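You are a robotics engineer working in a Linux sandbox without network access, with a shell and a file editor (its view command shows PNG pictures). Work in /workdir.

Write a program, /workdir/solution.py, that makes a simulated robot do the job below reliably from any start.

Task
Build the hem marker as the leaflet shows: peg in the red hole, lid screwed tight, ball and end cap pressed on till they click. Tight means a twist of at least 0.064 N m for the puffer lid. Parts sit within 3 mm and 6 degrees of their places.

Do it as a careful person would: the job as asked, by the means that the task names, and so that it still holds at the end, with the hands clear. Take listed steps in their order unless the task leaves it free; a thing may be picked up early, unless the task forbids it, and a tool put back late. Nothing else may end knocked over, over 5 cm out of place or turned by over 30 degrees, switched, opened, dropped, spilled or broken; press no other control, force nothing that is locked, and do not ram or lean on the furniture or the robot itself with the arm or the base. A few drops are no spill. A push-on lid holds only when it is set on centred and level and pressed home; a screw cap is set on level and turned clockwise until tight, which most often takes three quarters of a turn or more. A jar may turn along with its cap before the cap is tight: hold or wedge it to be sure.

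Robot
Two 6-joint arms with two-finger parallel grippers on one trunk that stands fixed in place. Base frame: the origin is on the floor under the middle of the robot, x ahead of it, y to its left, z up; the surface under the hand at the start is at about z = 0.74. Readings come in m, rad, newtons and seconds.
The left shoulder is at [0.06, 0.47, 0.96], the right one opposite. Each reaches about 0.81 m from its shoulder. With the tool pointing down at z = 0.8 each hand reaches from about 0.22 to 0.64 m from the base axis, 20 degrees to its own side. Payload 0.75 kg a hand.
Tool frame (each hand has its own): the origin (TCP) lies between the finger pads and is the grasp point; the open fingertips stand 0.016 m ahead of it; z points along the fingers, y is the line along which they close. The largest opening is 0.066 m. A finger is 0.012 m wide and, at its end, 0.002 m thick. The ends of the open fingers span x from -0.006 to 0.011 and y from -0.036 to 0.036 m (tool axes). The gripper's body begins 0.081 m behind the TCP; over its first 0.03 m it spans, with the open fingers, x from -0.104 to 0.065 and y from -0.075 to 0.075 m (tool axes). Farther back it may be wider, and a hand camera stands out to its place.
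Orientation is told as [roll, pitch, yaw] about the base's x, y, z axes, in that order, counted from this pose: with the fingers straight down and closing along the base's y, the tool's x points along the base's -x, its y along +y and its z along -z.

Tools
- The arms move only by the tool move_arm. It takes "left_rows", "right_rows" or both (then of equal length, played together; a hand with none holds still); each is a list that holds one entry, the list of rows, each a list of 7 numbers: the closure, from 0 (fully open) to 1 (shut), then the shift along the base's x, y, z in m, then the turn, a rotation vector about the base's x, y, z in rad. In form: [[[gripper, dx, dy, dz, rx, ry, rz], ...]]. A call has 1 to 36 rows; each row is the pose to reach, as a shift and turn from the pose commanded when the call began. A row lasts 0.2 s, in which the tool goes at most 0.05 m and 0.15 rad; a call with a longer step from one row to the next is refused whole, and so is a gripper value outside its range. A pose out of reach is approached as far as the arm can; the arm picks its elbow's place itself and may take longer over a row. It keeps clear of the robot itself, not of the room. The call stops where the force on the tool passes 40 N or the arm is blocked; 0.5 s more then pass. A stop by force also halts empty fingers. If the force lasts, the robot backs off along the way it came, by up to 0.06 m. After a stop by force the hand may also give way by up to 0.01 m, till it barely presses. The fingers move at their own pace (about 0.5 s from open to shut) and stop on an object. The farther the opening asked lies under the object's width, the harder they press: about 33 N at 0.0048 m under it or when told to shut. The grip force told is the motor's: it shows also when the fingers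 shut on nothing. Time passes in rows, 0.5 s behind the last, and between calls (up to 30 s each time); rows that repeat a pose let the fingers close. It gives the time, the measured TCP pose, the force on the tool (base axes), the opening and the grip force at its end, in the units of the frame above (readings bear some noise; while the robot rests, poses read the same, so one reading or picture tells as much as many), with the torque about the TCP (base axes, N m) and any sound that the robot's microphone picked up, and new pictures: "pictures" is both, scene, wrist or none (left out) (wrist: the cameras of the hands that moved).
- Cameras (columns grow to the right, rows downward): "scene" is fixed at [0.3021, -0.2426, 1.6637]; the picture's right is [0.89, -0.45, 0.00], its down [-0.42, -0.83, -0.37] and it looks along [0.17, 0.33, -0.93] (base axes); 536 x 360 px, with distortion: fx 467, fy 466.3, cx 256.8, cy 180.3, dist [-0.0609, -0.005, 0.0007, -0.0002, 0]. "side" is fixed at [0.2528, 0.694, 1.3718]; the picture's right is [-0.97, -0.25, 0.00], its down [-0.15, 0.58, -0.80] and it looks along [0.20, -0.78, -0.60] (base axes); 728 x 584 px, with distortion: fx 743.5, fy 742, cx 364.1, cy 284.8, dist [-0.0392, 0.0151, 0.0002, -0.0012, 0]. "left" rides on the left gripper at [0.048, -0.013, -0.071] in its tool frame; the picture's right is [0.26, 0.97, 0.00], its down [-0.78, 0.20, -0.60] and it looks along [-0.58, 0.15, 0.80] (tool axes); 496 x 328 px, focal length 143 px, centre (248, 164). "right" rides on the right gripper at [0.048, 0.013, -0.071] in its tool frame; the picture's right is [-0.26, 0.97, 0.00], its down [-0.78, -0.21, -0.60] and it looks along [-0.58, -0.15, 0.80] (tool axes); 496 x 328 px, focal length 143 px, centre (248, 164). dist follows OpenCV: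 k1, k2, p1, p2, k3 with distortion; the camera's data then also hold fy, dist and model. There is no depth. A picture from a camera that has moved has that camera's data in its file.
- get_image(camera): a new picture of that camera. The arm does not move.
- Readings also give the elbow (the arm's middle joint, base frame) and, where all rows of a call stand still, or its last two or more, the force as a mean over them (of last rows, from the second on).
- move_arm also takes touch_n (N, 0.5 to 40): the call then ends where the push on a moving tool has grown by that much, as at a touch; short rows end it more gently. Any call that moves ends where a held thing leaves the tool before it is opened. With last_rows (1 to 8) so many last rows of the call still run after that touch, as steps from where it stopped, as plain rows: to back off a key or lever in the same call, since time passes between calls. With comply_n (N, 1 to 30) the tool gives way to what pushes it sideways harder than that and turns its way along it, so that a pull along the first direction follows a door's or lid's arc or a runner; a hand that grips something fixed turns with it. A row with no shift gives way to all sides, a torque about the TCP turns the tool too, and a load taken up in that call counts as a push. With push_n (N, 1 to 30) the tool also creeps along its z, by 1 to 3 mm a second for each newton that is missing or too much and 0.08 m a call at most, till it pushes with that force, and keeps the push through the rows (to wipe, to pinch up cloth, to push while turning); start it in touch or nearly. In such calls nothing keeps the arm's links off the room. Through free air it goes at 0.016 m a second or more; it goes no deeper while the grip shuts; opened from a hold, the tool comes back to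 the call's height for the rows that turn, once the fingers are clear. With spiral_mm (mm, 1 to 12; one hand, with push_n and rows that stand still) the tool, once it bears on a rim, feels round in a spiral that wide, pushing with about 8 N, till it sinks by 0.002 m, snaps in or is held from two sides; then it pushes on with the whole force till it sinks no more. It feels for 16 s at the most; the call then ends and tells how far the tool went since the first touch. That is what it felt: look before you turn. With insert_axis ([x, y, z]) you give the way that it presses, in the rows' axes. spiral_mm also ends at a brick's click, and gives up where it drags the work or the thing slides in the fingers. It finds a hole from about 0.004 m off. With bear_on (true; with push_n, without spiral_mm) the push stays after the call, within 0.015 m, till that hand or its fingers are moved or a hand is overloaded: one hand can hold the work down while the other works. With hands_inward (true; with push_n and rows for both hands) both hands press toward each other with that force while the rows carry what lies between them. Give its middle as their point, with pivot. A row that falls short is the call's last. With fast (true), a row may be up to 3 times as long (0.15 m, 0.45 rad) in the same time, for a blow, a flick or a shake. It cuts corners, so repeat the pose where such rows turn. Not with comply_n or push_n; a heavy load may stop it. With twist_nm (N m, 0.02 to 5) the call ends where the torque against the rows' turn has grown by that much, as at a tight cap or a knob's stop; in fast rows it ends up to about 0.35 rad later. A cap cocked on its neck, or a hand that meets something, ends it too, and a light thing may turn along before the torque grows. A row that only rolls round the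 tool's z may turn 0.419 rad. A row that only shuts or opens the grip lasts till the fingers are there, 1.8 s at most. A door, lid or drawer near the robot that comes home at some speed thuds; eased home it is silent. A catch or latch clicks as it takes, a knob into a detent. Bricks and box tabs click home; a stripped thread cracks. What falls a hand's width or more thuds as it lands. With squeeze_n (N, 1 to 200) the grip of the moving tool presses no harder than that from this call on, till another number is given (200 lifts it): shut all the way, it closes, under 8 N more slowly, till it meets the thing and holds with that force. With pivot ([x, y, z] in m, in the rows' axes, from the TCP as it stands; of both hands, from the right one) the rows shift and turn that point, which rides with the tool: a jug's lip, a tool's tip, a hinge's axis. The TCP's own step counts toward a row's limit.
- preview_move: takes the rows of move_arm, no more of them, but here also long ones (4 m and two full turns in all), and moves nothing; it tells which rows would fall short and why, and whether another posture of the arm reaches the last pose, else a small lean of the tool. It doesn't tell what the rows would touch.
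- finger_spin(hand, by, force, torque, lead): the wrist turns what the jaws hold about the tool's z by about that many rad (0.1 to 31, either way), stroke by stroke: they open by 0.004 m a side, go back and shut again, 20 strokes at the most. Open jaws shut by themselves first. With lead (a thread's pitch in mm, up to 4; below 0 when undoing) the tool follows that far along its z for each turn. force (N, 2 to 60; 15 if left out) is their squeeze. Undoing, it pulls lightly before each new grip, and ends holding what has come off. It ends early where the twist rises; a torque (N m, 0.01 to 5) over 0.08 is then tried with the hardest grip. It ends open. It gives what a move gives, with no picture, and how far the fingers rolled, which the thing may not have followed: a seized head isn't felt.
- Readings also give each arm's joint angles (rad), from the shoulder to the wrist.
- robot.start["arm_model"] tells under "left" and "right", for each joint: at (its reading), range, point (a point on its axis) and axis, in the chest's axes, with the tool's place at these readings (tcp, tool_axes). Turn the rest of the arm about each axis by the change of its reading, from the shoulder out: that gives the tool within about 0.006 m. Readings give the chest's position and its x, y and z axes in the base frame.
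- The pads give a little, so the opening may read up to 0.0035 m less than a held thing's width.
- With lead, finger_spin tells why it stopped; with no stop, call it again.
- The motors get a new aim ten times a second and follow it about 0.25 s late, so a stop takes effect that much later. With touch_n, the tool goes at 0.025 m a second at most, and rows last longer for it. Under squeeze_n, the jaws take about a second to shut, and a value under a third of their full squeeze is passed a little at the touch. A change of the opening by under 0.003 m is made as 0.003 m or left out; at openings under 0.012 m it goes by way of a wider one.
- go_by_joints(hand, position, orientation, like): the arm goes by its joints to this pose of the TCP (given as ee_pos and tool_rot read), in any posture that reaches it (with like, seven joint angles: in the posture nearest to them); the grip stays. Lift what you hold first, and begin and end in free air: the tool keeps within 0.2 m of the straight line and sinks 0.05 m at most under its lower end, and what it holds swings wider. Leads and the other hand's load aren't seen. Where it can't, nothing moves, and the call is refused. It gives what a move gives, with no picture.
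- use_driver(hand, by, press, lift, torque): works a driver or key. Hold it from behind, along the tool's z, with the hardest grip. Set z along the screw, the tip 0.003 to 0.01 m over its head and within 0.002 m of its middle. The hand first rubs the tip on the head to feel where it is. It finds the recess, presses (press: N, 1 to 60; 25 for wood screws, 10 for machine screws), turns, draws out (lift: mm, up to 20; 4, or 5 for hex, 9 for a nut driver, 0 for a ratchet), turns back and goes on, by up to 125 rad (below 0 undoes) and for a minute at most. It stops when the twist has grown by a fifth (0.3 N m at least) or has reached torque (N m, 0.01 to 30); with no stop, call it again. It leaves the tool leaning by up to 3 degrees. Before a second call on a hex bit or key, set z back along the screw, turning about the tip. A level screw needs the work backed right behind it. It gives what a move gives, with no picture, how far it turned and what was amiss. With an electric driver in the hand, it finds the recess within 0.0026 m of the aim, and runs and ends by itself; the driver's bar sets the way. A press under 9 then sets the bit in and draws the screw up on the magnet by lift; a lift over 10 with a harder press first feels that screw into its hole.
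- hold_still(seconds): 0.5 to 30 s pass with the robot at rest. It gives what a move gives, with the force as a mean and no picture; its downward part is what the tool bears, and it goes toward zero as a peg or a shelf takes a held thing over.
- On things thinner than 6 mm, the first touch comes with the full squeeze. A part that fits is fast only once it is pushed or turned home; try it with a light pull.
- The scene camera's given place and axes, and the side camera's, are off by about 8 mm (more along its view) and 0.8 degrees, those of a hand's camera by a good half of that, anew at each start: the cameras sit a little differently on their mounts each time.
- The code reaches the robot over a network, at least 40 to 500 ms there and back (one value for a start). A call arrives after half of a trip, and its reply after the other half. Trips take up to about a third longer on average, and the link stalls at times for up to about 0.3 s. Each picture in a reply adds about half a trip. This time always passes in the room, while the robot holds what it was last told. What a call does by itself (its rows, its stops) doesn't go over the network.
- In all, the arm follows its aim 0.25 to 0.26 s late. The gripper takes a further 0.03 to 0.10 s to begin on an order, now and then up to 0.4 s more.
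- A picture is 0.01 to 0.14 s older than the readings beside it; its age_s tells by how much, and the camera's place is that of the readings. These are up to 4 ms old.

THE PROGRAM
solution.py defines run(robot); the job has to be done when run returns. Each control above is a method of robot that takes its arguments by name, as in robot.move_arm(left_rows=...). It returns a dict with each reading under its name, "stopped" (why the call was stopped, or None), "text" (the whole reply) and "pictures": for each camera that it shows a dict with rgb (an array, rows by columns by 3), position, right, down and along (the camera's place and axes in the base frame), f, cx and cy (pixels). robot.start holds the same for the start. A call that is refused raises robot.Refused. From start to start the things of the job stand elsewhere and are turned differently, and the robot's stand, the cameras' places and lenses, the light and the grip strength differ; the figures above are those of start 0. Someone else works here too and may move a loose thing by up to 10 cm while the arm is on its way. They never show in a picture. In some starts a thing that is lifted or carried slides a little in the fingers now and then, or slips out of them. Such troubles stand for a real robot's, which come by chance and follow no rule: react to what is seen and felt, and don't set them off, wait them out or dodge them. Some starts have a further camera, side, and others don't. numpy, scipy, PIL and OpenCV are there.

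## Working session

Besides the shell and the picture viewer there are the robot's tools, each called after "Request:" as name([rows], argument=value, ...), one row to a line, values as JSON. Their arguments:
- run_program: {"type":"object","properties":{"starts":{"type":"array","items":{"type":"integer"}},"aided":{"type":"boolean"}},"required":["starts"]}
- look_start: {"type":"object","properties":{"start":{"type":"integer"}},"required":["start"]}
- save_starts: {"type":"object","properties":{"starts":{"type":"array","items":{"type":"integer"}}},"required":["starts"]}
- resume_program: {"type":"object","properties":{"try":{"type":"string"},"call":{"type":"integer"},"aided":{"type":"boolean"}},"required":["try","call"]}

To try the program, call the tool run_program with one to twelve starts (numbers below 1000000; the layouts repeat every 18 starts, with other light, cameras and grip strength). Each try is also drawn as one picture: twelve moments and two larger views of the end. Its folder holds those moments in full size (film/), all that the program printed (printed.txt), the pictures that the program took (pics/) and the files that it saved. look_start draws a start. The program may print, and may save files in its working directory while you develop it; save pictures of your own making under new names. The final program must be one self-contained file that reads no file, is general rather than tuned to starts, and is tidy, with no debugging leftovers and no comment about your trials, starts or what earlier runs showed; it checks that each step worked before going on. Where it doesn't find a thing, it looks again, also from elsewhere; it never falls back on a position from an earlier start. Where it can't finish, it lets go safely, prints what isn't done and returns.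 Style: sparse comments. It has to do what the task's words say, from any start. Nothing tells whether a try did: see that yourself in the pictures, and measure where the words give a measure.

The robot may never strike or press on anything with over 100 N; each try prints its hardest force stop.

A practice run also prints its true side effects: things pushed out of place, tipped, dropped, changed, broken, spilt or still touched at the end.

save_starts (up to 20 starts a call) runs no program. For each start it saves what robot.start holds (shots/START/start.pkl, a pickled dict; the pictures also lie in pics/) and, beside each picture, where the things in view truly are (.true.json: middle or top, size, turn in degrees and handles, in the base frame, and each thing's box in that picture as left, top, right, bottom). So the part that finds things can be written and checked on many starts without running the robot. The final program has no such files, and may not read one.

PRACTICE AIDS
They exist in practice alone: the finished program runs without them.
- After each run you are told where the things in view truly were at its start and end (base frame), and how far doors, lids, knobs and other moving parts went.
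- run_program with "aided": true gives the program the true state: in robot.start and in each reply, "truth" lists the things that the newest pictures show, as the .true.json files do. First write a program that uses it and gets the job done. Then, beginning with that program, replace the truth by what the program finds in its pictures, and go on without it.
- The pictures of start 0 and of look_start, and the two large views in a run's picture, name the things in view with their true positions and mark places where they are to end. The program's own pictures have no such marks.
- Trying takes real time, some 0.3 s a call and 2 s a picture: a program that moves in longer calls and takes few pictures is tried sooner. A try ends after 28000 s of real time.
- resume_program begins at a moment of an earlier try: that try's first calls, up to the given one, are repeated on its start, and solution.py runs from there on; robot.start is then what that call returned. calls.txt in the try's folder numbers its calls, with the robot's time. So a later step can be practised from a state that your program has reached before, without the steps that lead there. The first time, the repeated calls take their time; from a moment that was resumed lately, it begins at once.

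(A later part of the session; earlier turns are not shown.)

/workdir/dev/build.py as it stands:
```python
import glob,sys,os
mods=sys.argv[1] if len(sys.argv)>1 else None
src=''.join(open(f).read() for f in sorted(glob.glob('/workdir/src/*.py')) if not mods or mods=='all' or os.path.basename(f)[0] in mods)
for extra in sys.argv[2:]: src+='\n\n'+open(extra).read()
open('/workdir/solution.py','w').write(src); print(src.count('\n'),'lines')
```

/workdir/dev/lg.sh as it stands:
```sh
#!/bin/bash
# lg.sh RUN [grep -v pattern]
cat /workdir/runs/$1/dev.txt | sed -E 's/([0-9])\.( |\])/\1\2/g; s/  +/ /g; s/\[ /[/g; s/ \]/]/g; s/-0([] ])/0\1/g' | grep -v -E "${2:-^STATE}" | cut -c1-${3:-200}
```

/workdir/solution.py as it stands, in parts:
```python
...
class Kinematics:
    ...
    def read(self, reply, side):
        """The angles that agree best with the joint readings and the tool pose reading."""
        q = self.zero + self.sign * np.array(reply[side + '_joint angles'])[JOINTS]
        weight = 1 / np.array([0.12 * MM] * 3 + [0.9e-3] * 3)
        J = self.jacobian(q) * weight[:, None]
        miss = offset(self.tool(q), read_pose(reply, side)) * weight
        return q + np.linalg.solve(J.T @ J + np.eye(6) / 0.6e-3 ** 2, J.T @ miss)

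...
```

Request:
run_program(starts=[108,109,110,111,112,113,114,115,116,117,118,119], aided=true)

```text
start 108: the program ran to its end; ended at 1754 s after 693 calls; force stops 0; side effects: none; picture: runs/031_start108/film.png
truly, at the start (base frame, m): marker foot middle [0.58, 0.006, 0.76], turned 53.0 degrees; marker rule middle [0.462, 0.04, 0.76], turned 177.0 degrees; height peg middle [0.415, 0.131, 0.761], turned -68.0 degrees; marker slider middle [0.492, 0.254, 0.761], turned 103.0 degrees; chalk puffer middle [0.538, -0.156, 0.762], turned 80.0 degrees; chalk cartridge middle [0.595, -0.197, 0.762], turned -84.0 degrees; puffer lid middle [0.455, -0.163, 0.754], turned -57.0 degrees; puffer ball middle [0.624, -0.123, 0.759], turned 22.0 degrees; end cap middle [0.641, 0.141, 0.748], turned 65.0 degrees; rule rest middle [0.463, 0.044, 0.747], turned -93.0 degrees; neck ruff middle [0.395, -0.395, 0.745], turned 90.0 degrees; largest tulle tier middle [0.58, -0.41, 0.796], turned 90.0 degrees; model bodice middle [0.384, -0.495, 0.78], turned -90.0 degrees
truly, at the end (base frame, m): marker foot middle [0.521, -0.051, 0.76], turned -108.0 degrees; marker rule middle [0.528, -0.034, 0.845], turned -108.0 degrees; height peg middle [0.524, -0.032, 0.82], turned -106.0 degrees; marker slider middle [0.518, -0.063, 0.843], turned -108.0 degrees; chalk puffer middle [0.507, -0.099, 0.846], turned -108.0 degrees; chalk cartridge middle [0.51, -0.089, 0.854], turned -75.0 degrees; puffer lid middle [0.51, -0.09, 0.875], turned -108.0 degrees; puffer ball middle [0.51, -0.091, 0.906], turned 134.0 degrees; end cap middle [0.529, -0.035, 0.944], turned 84.0 degrees; model bodice middle [0.384, -0.495, 0.78], turned -90.0 degrees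; satin sash middle [0.38, -0.58, 0.754], turned 90.0 degrees; neck ruff middle [0.395, -0.395, 0.745], turned 90.0 degrees; neck finial middle [0.455, -0.555, 0.753], turned 90.0 degrees; largest tulle tier middle [0.58, -0.41, 0.796], turned 90.0 degrees; large tulle tier middle [0.59, -0.595, 0.786], turned 90.0 degrees; model form foot middle [0.45, -0.755, 0.756], turned -90.0 degrees
truly, parts that move: door lever turns from 0 (shut) to 40 (open) degrees: -0 at the start, -0 to -0 on the way, -0 at the end
the foot is not where it was
the hem marker is built

start 109: the program ran to its end; ended at 1396 s after 555 calls; force stops 0; side effects: none; picture: runs/031_start109/film.png
truly, at the start (base frame, m): marker foot middle [0.484, 0.044, 0.76], turned -60.0 degrees; marker rule middle [0.324, 0.097, 0.76], turned -180.0 degrees; height peg middle [0.393, 0.273, 0.761], turned 26.0 degrees; marker slider middle [0.469, 0.192, 0.761], turned -35.0 degrees; chalk puffer middle [0.421, -0.132, 0.762], turned 152.0 degrees; chalk cartridge middle [0.505, -0.085, 0.762], turned 79.0 degrees; puffer lid middle [0.514, -0.217, 0.754], turned -175.0 degrees; puffer ball middle [0.444, -0.213, 0.759], turned 160.0 degrees; end cap middle [0.355, -0.109, 0.748], turned -77.0 degrees; rule rest middle [0.324, 0.101, 0.747], turned -90.0 degrees; neck ruff middle [0.295, -0.395, 0.745], turned 90.0 degrees; hem marker leaflet middle [0.67, 0.027, 0.873], turned -90.0 degrees; largest tulle tier middle [0.48, -0.41, 0.796], turned 90.0 degrees
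truly, at the end (base frame, m): marker foot middle [0.448, 0.028, 0.76], turned -175.0 degrees; marker rule middle [0.467, 0.028, 0.845], turned -175.0 degrees; height peg middle [0.468, 0.033, 0.82], turned 0.0 degrees; marker slider middle [0.436, 0.026, 0.843], turned -175.0 degrees; chalk puffer middle [0.399, 0.022, 0.846], turned -175.0 degrees; chalk cartridge middle [0.408, 0.022, 0.854], turned 13.0 degrees; puffer lid middle [0.408, 0.023, 0.875], turned -86.0 degrees; puffer ball middle [0.407, 0.022, 0.906], turned 111.0 degrees; end cap middle [0.466, 0.027, 0.944], turned -178.0 degrees; model bodice middle [0.284, -0.495, 0.78], turned -90.0 degrees; satin sash middle [0.28, -0.58, 0.754], turned 90.0 degrees; neck finial middle [0.355, -0.555, 0.753], turned 90.0 degrees; neck ruff middle [0.295, -0.395, 0.745], turned 90.0 degrees; largest tulle tier middle [0.48, -0.41, 0.796], turned 90.0 degrees; large tulle tier middle [0.49, -0.595, 0.786], turned 90.0 degrees; model form foot middle [0.35, -0.755, 0.756], turned -90.0 degrees
truly, parts that move: door lever turns from 0 (shut) to 40 (open) degrees: -0 at the start, -0 to -0 on the way, -0 at the end
the hem marker is built

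start 110: the program ran to its end; ended at 1578 s after 555 calls; force stops 0; side effects: none; picture: runs/031_start110/film.png
truly, at the start (base frame, m): marker foot middle [0.482, 0.087, 0.76], turned -107.0 degrees; marker rule middle [0.327, 0.002, 0.76], turned -175.0 degrees; height peg middle [0.409, 0.191, 0.761], turned -67.0 degrees; marker slider middle [0.473, 0.246, 0.761], turned 116.0 degrees; chalk puffer middle [0.349, -0.185, 0.762], turned -25.0 degrees; chalk cartridge middle [0.427, -0.226, 0.762], turned 79.0 degrees; puffer lid middle [0.543, -0.033, 0.754], turned 116.0 degrees; puffer ball middle [0.4, -0.098, 0.759], turned 49.0 degrees; end cap middle [0.497, -0.144, 0.748], turned 81.0 degrees; rule rest middle [0.327, 0.006, 0.747], turned -85.0 degrees; neck ruff middle [0.295, -0.395, 0.745], turned 90.0 degrees; largest tulle tier middle [0.48, -0.41, 0.796], turned 90.0 degrees; hem marker leaflet middle [0.677, 0.091, 0.873], turned -89.0 degrees; model bodice middle [0.284, -0.495, 0.78], turned -90.0 degrees
truly, at the end (base frame, m): marker foot middle [0.472, 0.051, 0.76], turned -161.0 degrees; marker rule middle [0.49, 0.056, 0.845], turned -161.0 degrees; height peg middle [0.49, 0.06, 0.82], turned -160.0 degrees; marker slider middle [0.461, 0.046, 0.843], turned -161.0 degrees; chalk puffer middle [0.425, 0.033, 0.846], turned -161.0 degrees; chalk cartridge middle [0.434, 0.035, 0.854], turned -176.0 degrees; puffer lid middle [0.435, 0.035, 0.875], turned 120.0 degrees; puffer ball middle [0.434, 0.034, 0.906], turned 109.0 degrees; end cap middle [0.489, 0.054, 0.944], turned 32.0 degrees; model bodice middle [0.284, -0.495, 0.78], turned -90.0 degrees; satin sash middle [0.28, -0.58, 0.754],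 turned 90.0 degrees; neck finial middle [0.355, -0.555, 0.753], turned 90.0 degrees; neck ruff middle [0.295, -0.395, 0.745], turned 90.0 degrees; largest tulle tier middle [0.48, -0.41, 0.796], turned 90.0 degrees; large tulle tier middle [0.49, -0.595, 0.786], turned 90.0 degrees; model form foot middle [0.35, -0.755, 0.756], turned -90.0 degrees
truly, parts that move: door lever turns from 0 (shut) to 40 (open) degrees: -0 at the start, -0 to -0 on the way, -0 at the end
the peg is not where it was
the hem marker is built

start 111: the program ran to its end; ended at 1361 s after 574 calls; force stops 0; side effects: none; picture: runs/031_start111/film.png
truly, at the start (base frame, m): marker foot middle [0.522, -0.013, 0.76], turned -94.0 degrees; marker rule middle [0.366, 0.027, 0.76], turned 179.0 degrees; height peg middle [0.432, 0.007, 0.761], turned 70.0 degrees; marker slider middle [0.473, 0.228, 0.761], turned 164.0 degrees; chalk puffer middle [0.488, 0.098, 0.762], turned -81.0 degrees; chalk cartridge middle [0.424, 0.075, 0.762], turned -26.0 degrees; puffer lid middle [0.462, -0.223, 0.754], turned -161.0 degrees; puffer ball middle [0.53, -0.14, 0.759], turned -110.0 degrees; end cap middle [0.314, 0.053, 0.748], turned 70.0 degrees; rule rest middle [0.366, 0.031, 0.747], turned -91.0 degrees; neck ruff middle [0.295, -0.395, 0.745], turned 90.0 degrees; largest tulle tier middle [0.48, -0.41, 0.796], turned 90.0 degrees; hem marker leaflet middle [0.682, 0.035, 0.873], turned -90.0 degrees; model bodice middle [0.284, -0.495, 0.78], turned -90.0 degrees
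truly, at the end (base frame, m): marker foot middle [0.522, -0.013, 0.76], turned -94.0 degrees; marker rule middle [0.524, 0.006, 0.845], turned -94.0 degrees; height peg middle [0.52, 0.007, 0.82], turned 82.0 degrees; marker slider middle [0.522, -0.025, 0.843], turned -94.0 degrees; chalk puffer middle [0.52, -0.063, 0.846], turned -94.0 degrees; chalk cartridge middle [0.522, -0.054, 0.854], turned 37.0 degrees; puffer lid middle [0.521, -0.053, 0.875], turned -79.0 degrees; puffer ball middle [0.522, -0.054, 0.906], turned -180.0 degrees; end cap middle [0.525, 0.004, 0.944], turned 119.0 degrees; model bodice middle [0.284, -0.495, 0.78], turned -90.0 degrees; satin sash middle [0.28, -0.58, 0.754], turned 90.0 degrees; neck finial middle [0.355, -0.555, 0.753], turned 90.0 degrees; neck ruff middle [0.295, -0.395, 0.745], turned 90.0 degrees; largest tulle tier middle [0.48, -0.41, 0.796], turned 90.0 degrees; large tulle tier middle [0.49, -0.595, 0.786], turned 90.0 degrees; model form foot middle [0.35, -0.755, 0.756], turned -90.0 degrees
truly, parts that move: door lever turns from 0 (shut) to 40 (open) degrees: -0 at the start, -0 to -0 on the way, -0 at the end
the hem marker is built

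start 112: the program ran to its end; ended at 1703 s after 677 calls; force stops 0; side effects: none; picture: runs/031_start112/film.png
truly, at the start (base frame, m): marker foot middle [0.48, 0.117, 0.76], turned 10.0 degrees; marker rule middle [0.363, -0.016, 0.76], turned -180.0 degrees; height peg middle [0.531, 0.224, 0.761], turned 34.0 degrees; marker slider middle [0.387, 0.247, 0.761], turned 163.0 degrees; chalk puffer middle [0.487, -0.183, 0.762], turned 120.0 degrees; chalk cartridge middle [0.452, -0.094, 0.762], turned 157.0 degrees; puffer lid middle [0.508, -0.106, 0.754], turned 177.0 degrees; puffer ball middle [0.501, -0.001, 0.759], turned 59.0 degrees; end cap middle [0.376, 0.169, 0.748], turned 27.0 degrees; rule rest middle [0.363, -0.012, 0.747], turned -90.0 degrees; hem marker leaflet middle [0.67, 0.032, 0.873], turned -89.0 degrees; neck ruff middle [0.295, -0.395, 0.745], turned 90.0 degrees; largest tulle tier middle [0.48, -0.41, 0.796], turned 90.0 degrees
truly, at the end (base frame, m): marker foot middle [0.452, 0.135, 0.76], turned -105.0 degrees; marker rule middle [0.458, 0.153, 0.845], turned -105.0 degrees; height peg middle [0.455, 0.155, 0.82], turned 76.0 degrees; marker slider middle [0.45, 0.123, 0.843], turned -105.0 degrees; chalk puffer middle [0.441, 0.087, 0.846], turned -105.0 degrees; chalk cartridge middle [0.445, 0.095, 0.854], turned 105.0 degrees; puffer lid middle [0.444, 0.096, 0.875], turned -99.0 degrees; puffer ball middle [0.445, 0.095, 0.906], turned 144.0 degrees; end cap middle [0.459, 0.151, 0.944], turned -86.0 degrees; model bodice middle [0.284, -0.495, 0.78], turned -90.0 degrees; satin sash middle [0.28, -0.58, 0.754], turned 90.0 degrees; neck finial middle [0.355, -0.555, 0.753], turned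 90.0 degrees; neck ruff middle [0.295, -0.395, 0.745], turned 90.0 degrees; largest tulle tier middle [0.48, -0.41, 0.796], turned 90.0 degrees; large tulle tier middle [0.49, -0.595, 0.786], turned 90.0 degrees; model form foot middle [0.35, -0.755, 0.756], turned -90.0 degrees
truly, parts that move: door lever turns from 0 (shut) to 40 (open) degrees: -0 at the start, -0 to -0 on the way, -0 at the end
no free way for the left arm
no free way for the left arm
the hem marker is built

start 113: the program ran to its end; ended at 1470 s after 594 calls; force stops 0; side effects: none; picture: runs/031_start113/film.png
truly, at the start (base frame, m): marker foot middle [0.498, -0.063, 0.76], turned -87.0 degrees; marker rule middle [0.332, 0.004, 0.76], turned -179.0 degrees; height peg middle [0.359, 0.172, 0.761], turned -3.0 degrees; marker slider middle [0.408, 0.091, 0.761], turned -60.0 degrees; chalk puffer middle [0.435, -0.258, 0.762], turned 34.0 degrees; chalk cartridge middle [0.399, -0.009, 0.762], turned 13.0 degrees; puffer lid middle [0.51, -0.266, 0.754], turned 30.0 degrees; puffer ball middle [0.513, -0.185, 0.759], turned -165.0 degrees; end cap middle [0.523, 0.066, 0.748], turned -134.0 degrees; rule rest middle [0.332, 0.008, 0.747], turned -89.0 degrees; hem marker leaflet middle [0.686, -0.079, 0.873], turned -90.0 degrees; neck ruff middle [0.295, -0.495, 0.745], turned 90.0 degrees
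truly, at the end (base frame, m): marker foot middle [0.499, -0.063, 0.76], turned -87.0 degrees; marker rule middle [0.499, -0.044, 0.845], turned -87.0 degrees; height peg middle [0.495, -0.043, 0.82], turned 94.0 degrees; marker slider middle [0.501, -0.075, 0.843], turned -87.0 degrees; chalk puffer middle [0.503, -0.113, 0.846], turned -87.0 degrees; chalk cartridge middle [0.503, -0.104, 0.854], turned 63.0 degrees; puffer lid middle [0.503, -0.103, 0.875], turned -5.0 degrees; puffer ball middle [0.503, -0.104, 0.906], turned 76.0 degrees; end cap middle [0.5, -0.045, 0.944], turned -117.0 degrees; model bodice middle [0.284, -0.595, 0.78], turned -90.0 degrees; neck ruff middle [0.295, -0.495, 0.745], turned 90.0 degrees; largest tulle tier middle [0.48, -0.51, 0.796], turned 90.0 degrees; neck finial middle [0.355, -0.655, 0.753], turned 90.0 degrees; satin sash middle [0.28, -0.68, 0.754], turned 90.0 degrees; large tulle tier middle [0.49, -0.695, 0.786], turned 90.0 degrees
truly, parts that move: door lever turns from 0 (shut) to 40 (open) degrees: -0 at the start, -0 to -0 on the way, -0 at the end; door turns from 0 (shut) to 100 (open) degrees: 0 at the start, 0 to 0 on the way, 0 at the end
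the hem marker is built

start 114: the program ran to its end; ended at 1362 s after 570 calls; force stops 0; side effects: none; picture: runs/031_start114/film.png
truly, at the start (base frame, m): marker foot middle [0.509, 0.02, 0.76], turned -89.0 degrees; marker rule middle [0.362, 0.046, 0.76], turned 179.0 degrees; height peg middle [0.402, 0.14, 0.761], turned -79.0 degrees; marker slider middle [0.483, 0.233, 0.761], turned -167.0 degrees; chalk puffer middle [0.343, -0.222, 0.762], turned 168.0 degrees; chalk cartridge middle [0.489, 0.132, 0.762], turned 45.0 degrees; puffer lid middle [0.38, -0.126, 0.754], turned -31.0 degrees; puffer ball middle [0.526, -0.122, 0.759], turned 154.0 degrees; end cap middle [0.546, 0.169, 0.748], turned -103.0 degrees; rule rest middle [0.362, 0.05, 0.747], turned -91.0 degrees; largest tulle tier middle [0.48, -0.41, 0.796], turned 90.0 degrees; neck ruff middle [0.295, -0.395, 0.745], turned 90.0 degrees; hem marker leaflet middle [0.682, 0.035, 0.873], turned -90.0 degrees; model bodice middle [0.284, -0.495, 0.78], turned -90.0 degrees; neck finial middle [0.355, -0.555, 0.753], turned 90.0 degrees
truly, at the end (base frame, m): marker foot middle [0.444, 0.016, 0.76], turned -90.0 degrees; marker rule middle [0.445, 0.035, 0.845], turned -90.0 degrees; height peg middle [0.441, 0.035, 0.82], turned 108.0 degrees; marker slider middle [0.445, 0.003, 0.843], turned -90.0 degrees; chalk puffer middle [0.445, -0.034, 0.846], turned -90.0 degrees; chalk cartridge middle [0.446, -0.025, 0.854], turned 135.0 degrees; puffer lid middle [0.446, -0.025, 0.875], turned -126.0 degrees; puffer ball middle [0.447, -0.026, 0.906], turned 164.0 degrees; end cap middle [0.446, 0.033, 0.944], turned -98.0 degrees; model bodice middle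 [0.284, -0.495, 0.78], turned -90.0 degrees; satin sash middle [0.28, -0.58, 0.754], turned 90.0 degrees; neck finial middle [0.355, -0.555, 0.753], turned 90.0 degrees; neck ruff middle [0.295, -0.395, 0.745], turned 90.0 degrees; largest tulle tier middle [0.48, -0.41, 0.796], turned 90.0 degrees; large tulle tier middle [0.49, -0.595, 0.786], turned 90.0 degrees; model form foot middle [0.35, -0.755, 0.756], turned -90.0 degrees
truly, parts that move: door lever turns from 0 (shut) to 40 (open) degrees: -0 at the start, -0 to -0 on the way, -0 at the end
no free way for the left arm
the hem marker is built

start 115: the program ran to its end; ended at 1239 s after 543 calls; force stops 0; side effects: none; picture: runs/031_start115/film.png
truly, at the start (base frame, m): marker foot middle [0.479, 0.07, 0.76], turned 178.0 degrees; marker rule middle [0.334, -0.039, 0.76], turned -168.0 degrees; height peg middle [0.507, 0.279, 0.761], turned 164.0 degrees; marker slider middle [0.4, 0.206, 0.761], turned -47.0 degrees; chalk puffer middle [0.479, -0.211, 0.762], turned 85.0 degrees; chalk cartridge middle [0.396, -0.003, 0.762], turned -45.0 degrees; puffer lid middle [0.617, -0.208, 0.754], turned 139.0 degrees; puffer ball middle [0.409, -0.075, 0.759], turned -12.0 degrees; end cap middle [0.528, -0.052, 0.748], turned 156.0 degrees; rule rest middle [0.333, -0.035, 0.747], turned -78.0 degrees; hem marker leaflet middle [0.678, 0.069, 0.873], turned -90.0 degrees; neck ruff middle [0.295, -0.395, 0.745], turned 90.0 degrees; largest tulle tier middle [0.48, -0.41, 0.796], turned 90.0 degrees; model bodice middle [0.284, -0.495, 0.78], turned -90.0 degrees
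truly, at the end (base frame, m): marker foot middle [0.479, 0.069, 0.76], turned 178.0 degrees; marker rule middle [0.498, 0.068, 0.845], turned 178.0 degrees; height peg middle [0.498, 0.072, 0.82], turned 178.0 degrees; marker slider middle [0.466, 0.068, 0.843], turned 178.0 degrees; chalk puffer middle [0.429, 0.069, 0.846], turned 178.0 degrees; chalk cartridge middle [0.438, 0.068, 0.854], turned -27.0 degrees; puffer lid middle [0.438, 0.068, 0.875], turned 106.0 degrees; puffer ball middle [0.437, 0.068, 0.906], turned 119.0 degrees; end cap middle [0.496, 0.066, 0.944], turned 118.0 degrees; model bodice middle [0.284, -0.495, 0.78], turned -90.0 degrees; satin sash middle [0.28, -0.58, 0.754], turned 90.0 degrees; neck finial middle [0.355, -0.555, 0.753], turned 90.0 degrees; neck ruff middle [0.295, -0.395, 0.745], turned 90.0 degrees; largest tulle tier middle [0.48, -0.41, 0.796], turned 90.0 degrees; large tulle tier middle [0.49, -0.595, 0.786], turned 90.0 degrees; model form foot middle [0.35, -0.755, 0.756], turned -90.0 degrees
truly, parts that move: door lever turns from 0 (shut) to 40 (open) degrees: -0 at the start, -0 to -0 on the way, -0 at the end
the hem marker is built

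start 116: the program ran to its end; ended at 1496 s after 614 calls; force stops 0; side effects: none; picture: runs/031_start116/film.png
truly, at the start (base frame, m): marker foot middle [0.536, 0.037, 0.76], turned 165.0 degrees; marker rule middle [0.407, 0.121, 0.76], turned 179.0 degrees; height peg middle [0.467, 0.129, 0.761], turned -5.0 degrees; marker slider middle [0.495, 0.227, 0.761], turned 83.0 degrees; chalk puffer middle [0.471, -0.169, 0.762], turned 1.0 degrees; chalk cartridge middle [0.451, -0.071, 0.762], turned 167.0 degrees; puffer lid middle [0.583, 0.157, 0.754], turned -122.0 degrees; puffer ball middle [0.578, -0.108, 0.759], turned -119.0 degrees; end cap middle [0.577, 0.265, 0.748], turned 110.0 degrees; rule rest middle [0.408, 0.125, 0.747], turned -91.0 degrees; neck ruff middle [0.345, -0.345, 0.745], turned 90.0 degrees; hem marker leaflet middle [0.73, 0.062, 0.873], turned -91.0 degrees
truly, at the end (base frame, m): marker foot middle [0.488, 0.01, 0.76], turned 170.0 degrees; marker rule middle [0.507, 0.006, 0.845], turned 170.0 degrees; height peg middle [0.508, 0.01, 0.82], turned -17.0 degrees; marker slider middle [0.476, 0.011, 0.843], turned 170.0 degrees; chalk puffer middle [0.439, 0.017, 0.846], turned 170.0 degrees; chalk cartridge middle [0.448, 0.014, 0.854], turned 153.0 degrees; puffer lid middle [0.448, 0.015, 0.875], turned -165.0 degrees; puffer ball middle [0.447, 0.014, 0.906], turned 129.0 degrees; end cap middle [0.505, 0.005, 0.944], turned 60.0 degrees; model bodice middle [0.334, -0.445, 0.78], turned -90.0 degrees; satin sash middle [0.33, -0.53, 0.754], turned 90.0 degrees; neck finial middle [0.405, -0.505, 0.753], turned 90.0 degrees; neck ruff middle [0.345, -0.345, 0.745], turned 90.0 degrees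; large tulle tier middle [0.54, -0.545, 0.786], turned 90.0 degrees; largest tulle tier middle [0.53, -0.36, 0.796], turned 90.0 degrees; model form foot middle [0.4, -0.705, 0.756], turned -90.0 degrees
truly, parts that move: door lever turns from 0 (shut) to 40 (open) degrees: -0 at the start, -0 to -0 on the way, -0 at the end
the foot is not where it was
the hem marker is built

start 117: the program ran to its end; ended at 1567 s after 652 calls; force stops 0; side effects: none; picture: runs/031_start117/film.png
truly, at the start (base frame, m): marker foot middle [0.524, 0.016, 0.76], turned 117.0 degrees; marker rule middle [0.419, -0.041, 0.76], turned -178.0 degrees; height peg middle [0.475, 0.156, 0.761], turned -104.0 degrees; marker slider middle [0.414, 0.226, 0.761], turned 2.0 degrees; chalk puffer middle [0.542, -0.161, 0.762], turned -72.0 degrees; chalk cartridge middle [0.396, -0.181, 0.762], turned -20.0 degrees; puffer lid middle [0.365, 0.076, 0.754], turned -106.0 degrees; puffer ball middle [0.436, -0.263, 0.759], turned -51.0 degrees; end cap middle [0.582, 0.208, 0.748], turned -112.0 degrees; rule rest middle [0.419, -0.037, 0.747], turned -88.0 degrees; neck ruff middle [0.345, -0.445, 0.745], turned 90.0 degrees; hem marker leaflet middle [0.728, -0.025, 0.873], turned -88.0 degrees; largest tulle tier middle [0.53, -0.46, 0.796], turned 90.0 degrees; model bodice middle [0.334, -0.545, 0.78], turned -90.0 degrees
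truly, at the end (base frame, m): marker foot middle [0.527, 0.052, 0.76], turned -172.0 degrees; marker rule middle [0.546, 0.054, 0.845], turned -172.0 degrees; height peg middle [0.546, 0.059, 0.82], turned -169.0 degrees; marker slider middle [0.515, 0.05, 0.843], turned -172.0 degrees; chalk puffer middle [0.478, 0.044, 0.846], turned -172.0 degrees; chalk cartridge middle [0.487, 0.044, 0.854], turned -88.0 degrees; puffer lid middle [0.487, 0.045, 0.875], turned -168.0 degrees; puffer ball middle [0.486, 0.044, 0.906], turned 159.0 degrees; end cap middle [0.545, 0.053, 0.944], turned -51.0 degrees; model bodice middle [0.334, -0.545, 0.78], turned -90.0 degrees; neck ruff middle [0.345, -0.445, 0.745], turned 90.0 degrees; satin sash middle [0.33, -0.63, 0.754], turned 90.0 degrees; neck finial middle [0.405, -0.605, 0.753], turned 90.0 degrees; largest tulle tier middle [0.53, -0.46, 0.796], turned 90.0 degrees; large tulle tier middle [0.54, -0.645, 0.786], turned 90.0 degrees; model form foot middle [0.4, -0.805, 0.756], turned -90.0 degrees
truly, parts that move: door lever turns from 0 (shut) to 40 (open) degrees: -0 at the start, -0 to -0 on the way, -0 at the end
no way to take the rule
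the hem marker is built

start 118: the program ran to its end; ended at 1543 s after 617 calls; force stops 0; side effects: none; picture: runs/031_start118/film.png
truly, at the start (base frame, m): marker foot middle [0.521, -0.088, 0.76], turned -88.0 degrees; marker rule middle [0.332, -0.098, 0.76], turned -180.0 degrees; height peg middle [0.478, 0.056, 0.761], turned -164.0 degrees; marker slider middle [0.446, 0.165, 0.761], turned 95.0 degrees; chalk puffer middle [0.538, 0.089, 0.762], turned 65.0 degrees; chalk cartridge middle [0.417, 0.002, 0.762], turned -103.0 degrees; puffer lid middle [0.404, -0.044, 0.754], turned -91.0 degrees; puffer ball middle [0.392, -0.219, 0.759], turned -27.0 degrees; end cap middle [0.424, -0.154, 0.748], turned 176.0 degrees; rule rest middle [0.332, -0.094, 0.747], turned -90.0 degrees; largest tulle tier middle [0.48, -0.51, 0.796], turned 90.0 degrees; neck ruff middle [0.295, -0.495, 0.745], turned 90.0 degrees; hem marker leaflet middle [0.682, -0.065, 0.873], turned -90.0 degrees
truly, at the end (base frame, m): marker foot middle [0.521, -0.088, 0.76], turned -88.0 degrees; marker rule middle [0.521, -0.069, 0.845], turned -88.0 degrees; height peg middle [0.517, -0.069, 0.82], turned 92.0 degrees; marker slider middle [0.523, -0.101, 0.843], turned -88.0 degrees; chalk puffer middle [0.525, -0.138, 0.846], turned -87.0 degrees; chalk cartridge middle [0.524, -0.128, 0.854], turned -102.0 degrees; puffer lid middle [0.525, -0.128, 0.875], turned -125.0 degrees; puffer ball middle [0.526, -0.129, 0.906], turned 151.0 degrees; end cap middle [0.523, -0.071, 0.944], turned 137.0 degrees; model bodice middle [0.284, -0.595, 0.78], turned -90.0 degrees; neck ruff middle [0.295, -0.495, 0.745], turned 90.0 degrees; largest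 tulle tier middle [0.48, -0.51, 0.796], turned 90.0 degrees; neck finial middle [0.355, -0.655, 0.753], turned 90.0 degrees; satin sash middle [0.28, -0.68, 0.754], turned 90.0 degrees; large tulle tier middle [0.49, -0.695, 0.786], turned 90.0 degrees
truly, parts that move: door lever turns from 0 (shut) to 40 (open) degrees: -0 at the start, -0 to -0 on the way, -0 at the end; door turns from 0 (shut) to 100 (open) degrees: 0 at the start, 0 to 0 on the way, 0 at the end
the hem marker is built

start 119: the program ran to its end; ended at 1495 s after 622 calls; force stops 0; side effects: none; picture: runs/031_start119/film.png
truly, at the start (base frame, m): marker foot middle [0.466, 0.098, 0.76], turned 72.0 degrees; marker rule middle [0.348, 0.021, 0.76], turned -172.0 degrees; height peg middle [0.561, 0.136, 0.761], turned 6.0 degrees; marker slider middle [0.39, 0.238, 0.761], turned -81.0 degrees; chalk puffer middle [0.341, -0.195, 0.762], turned 170.0 degrees; chalk cartridge middle [0.559, -0.189, 0.762], turned 118.0 degrees; puffer lid middle [0.532, -0.034, 0.754], turned -59.0 degrees; puffer ball middle [0.434, -0.163, 0.759], turned 59.0 degrees; end cap middle [0.523, -0.142, 0.748], turned 127.0 degrees; rule rest middle [0.347, 0.025, 0.747], turned -82.0 degrees; hem marker leaflet middle [0.686, 0.026, 0.873], turned -91.0 degrees; neck ruff middle [0.295, -0.395, 0.745], turned 90.0 degrees; largest tulle tier middle [0.48, -0.41, 0.796], turned 90.0 degrees
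truly, at the end (base frame, m): marker foot middle [0.458, 0.039, 0.76], turned 173.0 degrees; marker rule middle [0.477, 0.036, 0.845], turned 173.0 degrees; height peg middle [0.478, 0.04, 0.82], turned 6.0 degrees; marker slider middle [0.446, 0.039, 0.843], turned 173.0 degrees; chalk puffer middle [0.408, 0.044, 0.846], turned 173.0 degrees; chalk cartridge middle [0.417, 0.042, 0.854], turned 175.0 degrees; puffer lid middle [0.418, 0.042, 0.875], turned -85.0 degrees; puffer ball middle [0.416, 0.042, 0.906], turned 112.0 degrees; end cap middle [0.475, 0.035, 0.944], turned 115.0 degrees; model bodice middle [0.284, -0.495, 0.78], turned -90.0 degrees; satin sash middle [0.28, -0.58, 0.754], turned 90.0 degrees; neck finial middle [0.355, -0.555, 0.753], turned 90.0 degrees; neck ruff middle [0.295, -0.395, 0.745], turned 90.0 degrees; largest tulle tier middle [0.48, -0.41, 0.796], turned 90.0 degrees; large tulle tier middle [0.49, -0.595, 0.786], turned 90.0 degrees; model form foot middle [0.35, -0.755, 0.756], turned -90.0 degrees
truly, parts that move: door lever turns from 0 (shut) to 40 (open) degrees: -0 at the start, -0 to -0 on the way, -0 at the end
the puffer is not where it was
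the hem marker is built
```

```bash
cd /workdir && cp -r src old/src_031; for s in 112 114 117 108 116; do echo == $s; dev/lg.sh 031_start$s '^STATE|anchor' 150 | grep -B4 -A3 TROUBLE; done | cut -c1-150
```

```text
== 112
347 look r l foo 0.97/116 rul 0.83/162 peg 0.90/63 sli 0.92/377 puf 0.87/303 lid 0.76/142 bal 1.00/15 cap 0.89/15
347 lid seen side [0.1 0.1] past 3.5 out 5.1 slant [-0.5 -0.5 0]
352 look r l foo 0.98/172 rul 0.70/165 peg 0.94/64 sli 0.89/352 puf 0.87/228 lid 0.85/157 bal 1.00/17 cap 0.95/21
352 lid FREE q0.75 lid [443 96 879] y-99 t2 | puf [440 87 846] y-105 t2 side [-0.1 0] past 4.0 out 4.6 slant [-0.1 0 0]
354 TROUBLE no free way for the left arm lid [443 96 879] y-99 t2
358 look l foo 0.91/485 rul 0.95/40 peg 0.89/55 sli 0.91/423 puf 1.00/16
360 look l foo 0.91/381 rul 0.96/50 peg 0.92/50 sli 0.92/406 puf 0.55/124 lid 0.50/31
362 lean l F [-6 5 2] peg [455 154 820] y76 t91
--
598 look r l foo 0.97/545 rul 0.94/168 sli 0.91/83 puf 0.94/134 lid 0.87/144 bal 0.73/248 cap 0.88/42
598 ball seen side [0.2 0] past 8.6 out -0.8 slant [-1.3 0.1 0]
603 look r l foo 0.96/504 rul 0.94/153 sli 0.93/94 puf 0.95/98 lid 0.85/122 bal 0.93/244 cap 0.91/38
603 ball FREE q0.87 bal [444 95 906] y144 t2 | lid [444 96 875] y-99 t2 side [0 0] past 7.9 out -0.1 slant [-0.1 0 0]
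607 TROUBLE no free way for the left arm bal [444 95 906] y144 t2
611 look l foo 0.95/508 rul 0.88/112 peg 0.93/58 sli 0.94/232 puf 1.00/40 lid 0.77/53 bal 0.94/95
613 look l foo 0.93/508 rul 0.98/129 peg 0.90/54 sli 0.94/213 puf 0.96/34 lid 0.82/37 bal 1.00/70
615 lean l F [-6 2 3] peg [455 155 820] y77 t87
== 114
209 look r l foo 0.99/537 rul 0.88/170 peg 0.96/24 sli 0.96/364 puf 0.91/411 car 0.98/44 lid 0.99/62 bal 1.00/28 cap 1.00/21
209 puffer seen side [0.8 -0.8] past 15.6 out 0.5 slant [-1.7 0.3 0.6]
214 look r l foo 0.98/540 rul 0.93/163 peg 0.92/36 sli 0.93/435 puf 0.95/462 car 0.96/44 lid 0.98/62 bal 0.86/41 cap 0.94/33
214 puffer FREE q0.87 puf [442 -34 846] y-90 t2 | sli [443 3 843] y-90 t2 side [0.1 0] past 16.0 out 0.1 slant [0.1 -0.1 0.1]
216 TROUBLE no free way for the left arm puf [442 -34 846] y-90 t2
219 look l foo 0.95/469 rul 0.85/53 peg 0.99/49 sli 0.94/334 car 0.99/34
221 look l foo 0.93/457 rul 0.80/62 peg 0.93/54 sli 0.91/428 puf 0.94/15 car 0.97/34 cap 1.00/16
223 lean l F [-4 4 2] peg [440 35 820] y106 t86
== 117
66 PUT rule [601.5 -269.9 745.8] up [0 -1 0]
69 look r foo 0.82/53 rul 0.95/246 puf 0.84/132 cap 0.93/26
73 look r rul 0.98/258 puf 0.88/124 car 1.00/45
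76 look s foo 0.94/251 rul 0.94/150 peg 0.94/26 sli 0.80/136 puf 0.90/89 lid 0.98/35 bal 0.99/36 cap 0.83/15
76 TROUBLE no way to take the rule rul [514 -218 746] y60 t90
77 look s foo 0.94/251 rul 0.95/150 peg 0.96/26 sli 0.78/136 puf 0.92/89 car 0.92/15 lid 0.96/35 bal 0.99/36 cap 0.83/15
78 look s foo 0.95/251 rul 0.97/149 peg 0.92/26 sli 0.78/136 puf 0.91/89 car 0.92/15 lid 0.98/35 bal 0.96/36 cap 0.90/15
81 look r foo 0.85/150 rul 0.94/302 puf 0.90/178 cap 0.93/23
== 108
26 look s foo 0.94/272 rul 0.96/154 peg 0.92/26 sli 0.92/128 puf 0.89/93 car 0.82/15 lid 0.99/37 bal 0.91/39
27 look s foo 0.94/272 rul 0.96/148 peg 0.90/26 sli 0.91/128 puf 0.87/93 car 0.82/15 lid 0.99/37 bal 0.90/39
27 DRAG right 582,4,52 -> 556,-35,1
30 look r foo 0.94/309 rul 0.98/221 peg 0.96/89 sli 0.93/30 bal 0.95/156
30 TROUBLE the foot is not where it was rul [462 40 760] y177 t90
33 look s foo 0.92/255 rul 0.96/148 peg 0.92/26 sli 0.92/128 puf 0.88/93 car 0.82/15 lid 0.99/37 bal 0.90/37
33 DRAG left 581,59,51 -> 570,71,9
36 look l foo 0.97/548 rul 0.87/77 puf 0.88/103 lid 0.98/84 cap 0.97/35
== 116
26 look s foo 0.94/319 rul 0.95/181 peg 0.89/29 sli 0.86/146 puf 0.94/118 car 0.76/17 lid 0.95/39 bal 1.00/41 cap 0.94/16
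27 look s foo 0.95/319 rul 0.95/176 peg 0.97/29 sli 0.86/146 puf 0.92/118 car 0.76/17 lid 0.95/39 bal 1.00/41 cap 0.94/16
27 DRAG left 532,42,165 -> 492,25,173
31 look l foo 0.96/408 rul 0.99/146 puf 0.83/171 lid 0.96/114 bal 0.95/81
31 TROUBLE the foot is not where it was rul [407 121 760] y179 t90
35 look s foo 0.94/330 rul 0.95/176 peg 0.94/29 sli 0.87/146 puf 0.90/118 car 0.78/17 lid 0.95/39 bal 1.00/41 cap 0.94/16
35 DRAG right 504,-6,164 -> 487,10,170
38 look r foo 0.91/535 rul 0.97/132 car 0.89/60 lid 0.95/36 bal 0.82/146
```

```bash
cd /workdir && for r in runs/031*; do echo -n "${r#runs/031_start}: "; grep -E 'stroke left' $r/dev.txt | sed -E 's/.*left (-?[0-9]+) .* tq (-?[0-9]+) .*lid \[ *[0-9]+ +-?[0-9]+ +([0-9]+)\] y(-?[0-9]+).*/\1:\2/' | tr '\n' ' '; echo; done; for r in runs/031*; do grep ' look s' $r/dev.txt | tail -1; done; grep -h END runs/031*/dev.txt
```

```text
108: 720:110 645:90 570:70 495:100 420:90 345:50 271:90 196:100 122:30 32:170 -12:290 
109: 720:30 644:80 569:70 494:60 419:60 329:60 238:60 163:70 89:130 -12:140 
110: 720:80 630:140 540:80 450:90 360:80 270:20 180:70 105:110 31:110 -12:180 -25:160 
111: 720:150 645:80 570:50 496:70 421:90 346:50 272:60 182:90 92:120 17:250 -12:240 
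112: 720:120 675:80 630:90 540:70 450:70 390:50 330:80 270:60 211:50 151:50 91:110 46:130 2:170 -12:210 
113: 720:50 660:40 600:60 525:40 450:80 391:50 331:40 257:20 182:60 107:30 32:190 -12:210 
114: 720:40 659:100 600:80 510:50 420:90 360:70 300:60 210:110 121:90 31:240 -12:160 
115: 720:80 645:60 570:90 496:80 421:50 346:60 271:90 180:80 91:50 31:150 -12:270 -25:320 
116: 720:20 660:60 600:-50 540:80 480:60 420:30 360:60 286:60 211:100 136:80 61:340 -11:270 
117: 720:70 645:110 570:80 511:90 451:50 375:70 301:90 225:80 150:50 75:170 0:130 -12:340 -24:230 
118: 720:30 660:70 600:100 526:40 451:50 391:40 331:50 256:30 182:70 92:200 2:210 -11:230 
119: 720:40 645:100 570:30 495:60 420:30 345:40 269:80 180:70 89:80 29:230 -12:190 
693 look s foo 0.93/209 rul 0.82/19 peg 0.86/16 sli 0.69/87 puf 0.87/46 lid 0.90/22 bal 0.97/33 cap 0.96/18
555 look s foo 0.91/176 peg 0.91/15 sli 0.78/81 puf 0.93/21 bal 0.97/28 cap 1.00/16
555 look s foo 0.90/173 sli 0.86/73 puf 0.96/18 bal 1.00/26
574 look s foo 0.90/185 rul 0.94/20 peg 0.97/15 sli 0.81/79 puf 0.90/37 lid 0.86/19 bal 0.97/28 cap 0.97/15
677 look s foo 0.87/195 sli 0.89/78 puf 0.88/27 bal 1.00/30 cap 0.96/17
594 look s foo 0.94/172 peg 0.91/15 sli 0.75/55 puf 1.00/23 bal 1.00/28 cap 0.96/16
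570 look s foo 0.92/208 rul 0.89/23 peg 0.90/17 sli 0.90/98 puf 0.99/33 lid 0.75/24 bal 0.95/34 cap 1.00/17
543 look s foo 0.92/170 sli 0.78/85 puf 0.90/22 lid 0.83/16 bal 1.00/27 cap 1.00/16
614 look s foo 0.85/215 rul 0.84/22 sli 0.64/106 puf 0.93/51 lid 0.83/23 bal 0.96/34 cap 0.92/22
652 look s foo 0.99/191 rul 1.00/16 sli 0.87/73 puf 0.95/35 lid 0.71/20 bal 1.00/32 cap 1.00/18
617 look s foo 0.91/186 rul 0.77/21 sli 0.90/88 puf 0.94/34 lid 0.92/20 bal 1.00/29
622 look s foo 0.98/219 peg 0.91/21 sli 0.80/72 puf 0.92/38 lid 0.94/16 bal 1.00/33 cap 1.00/21
END calls 693 cpu 137 []
END calls 555 cpu 121 []
END calls 555 cpu 108 []
END calls 574 cpu 106 []
END calls 677 cpu 141 []
END calls 594 cpu 105 []
END calls 570 cpu 103 []
END calls 543 cpu 112 []
END calls 614 cpu 128 []
END calls 652 cpu 138 []
END calls 617 cpu 118 []
END calls 622 cpu 160 []
```

```bash
cd /workdir; ls; ls dev; diff -rq src old/src_031; python3 dev/build.py all; wc solution.py; awk 'length>125' solution.py | wc -l; python3 -c "import ast;ast.parse(open('solution.py').read())"; grep -n "open(\|pickle\|truth\|dev" solution.py | head -20
```

```text
dev
old
pics
runs
shots
solution.py
src
start0
v
base0.py
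build.py
calls.py
drift.py
dry.py
ed.py
fake.py
finger.pkl
fitfinger.py
fitparts.py
fric.py
fric2.py
fric3.py
fric4.py
hands.pkl
hands.py
hands2.py
hd.pkl
hull.py
jumps.py
kin0.py
kp.py
lg.sh
lib.py
multi.py
mv0.py
oor.py
params.py
parts.pkl
pegs.py
q1.py
q2.py
q3.py
q4.py
r1.py
r_face.py
r_free.py
r_match.py
r_peg.py
r_rest.py
r_survey.py
reachmap.py
rests.py
rp.py
servo.py
sheet.py
show.py
t.py
t1.py
t2.py
t3.py
t4.py
t5.py
t6.py
t7.py
t8.py
t9.py
t_survey.py
topdown.py
tri.py
truth.py
x_collect.py
x_dev.py
x_drop.py
x_exp.py
x_fric.py
x_prev.py
x_rec.py
x_rep.py
x_servo.py
x_try.py
2535 lines
  2535  14499 123660 solution.py
0
```

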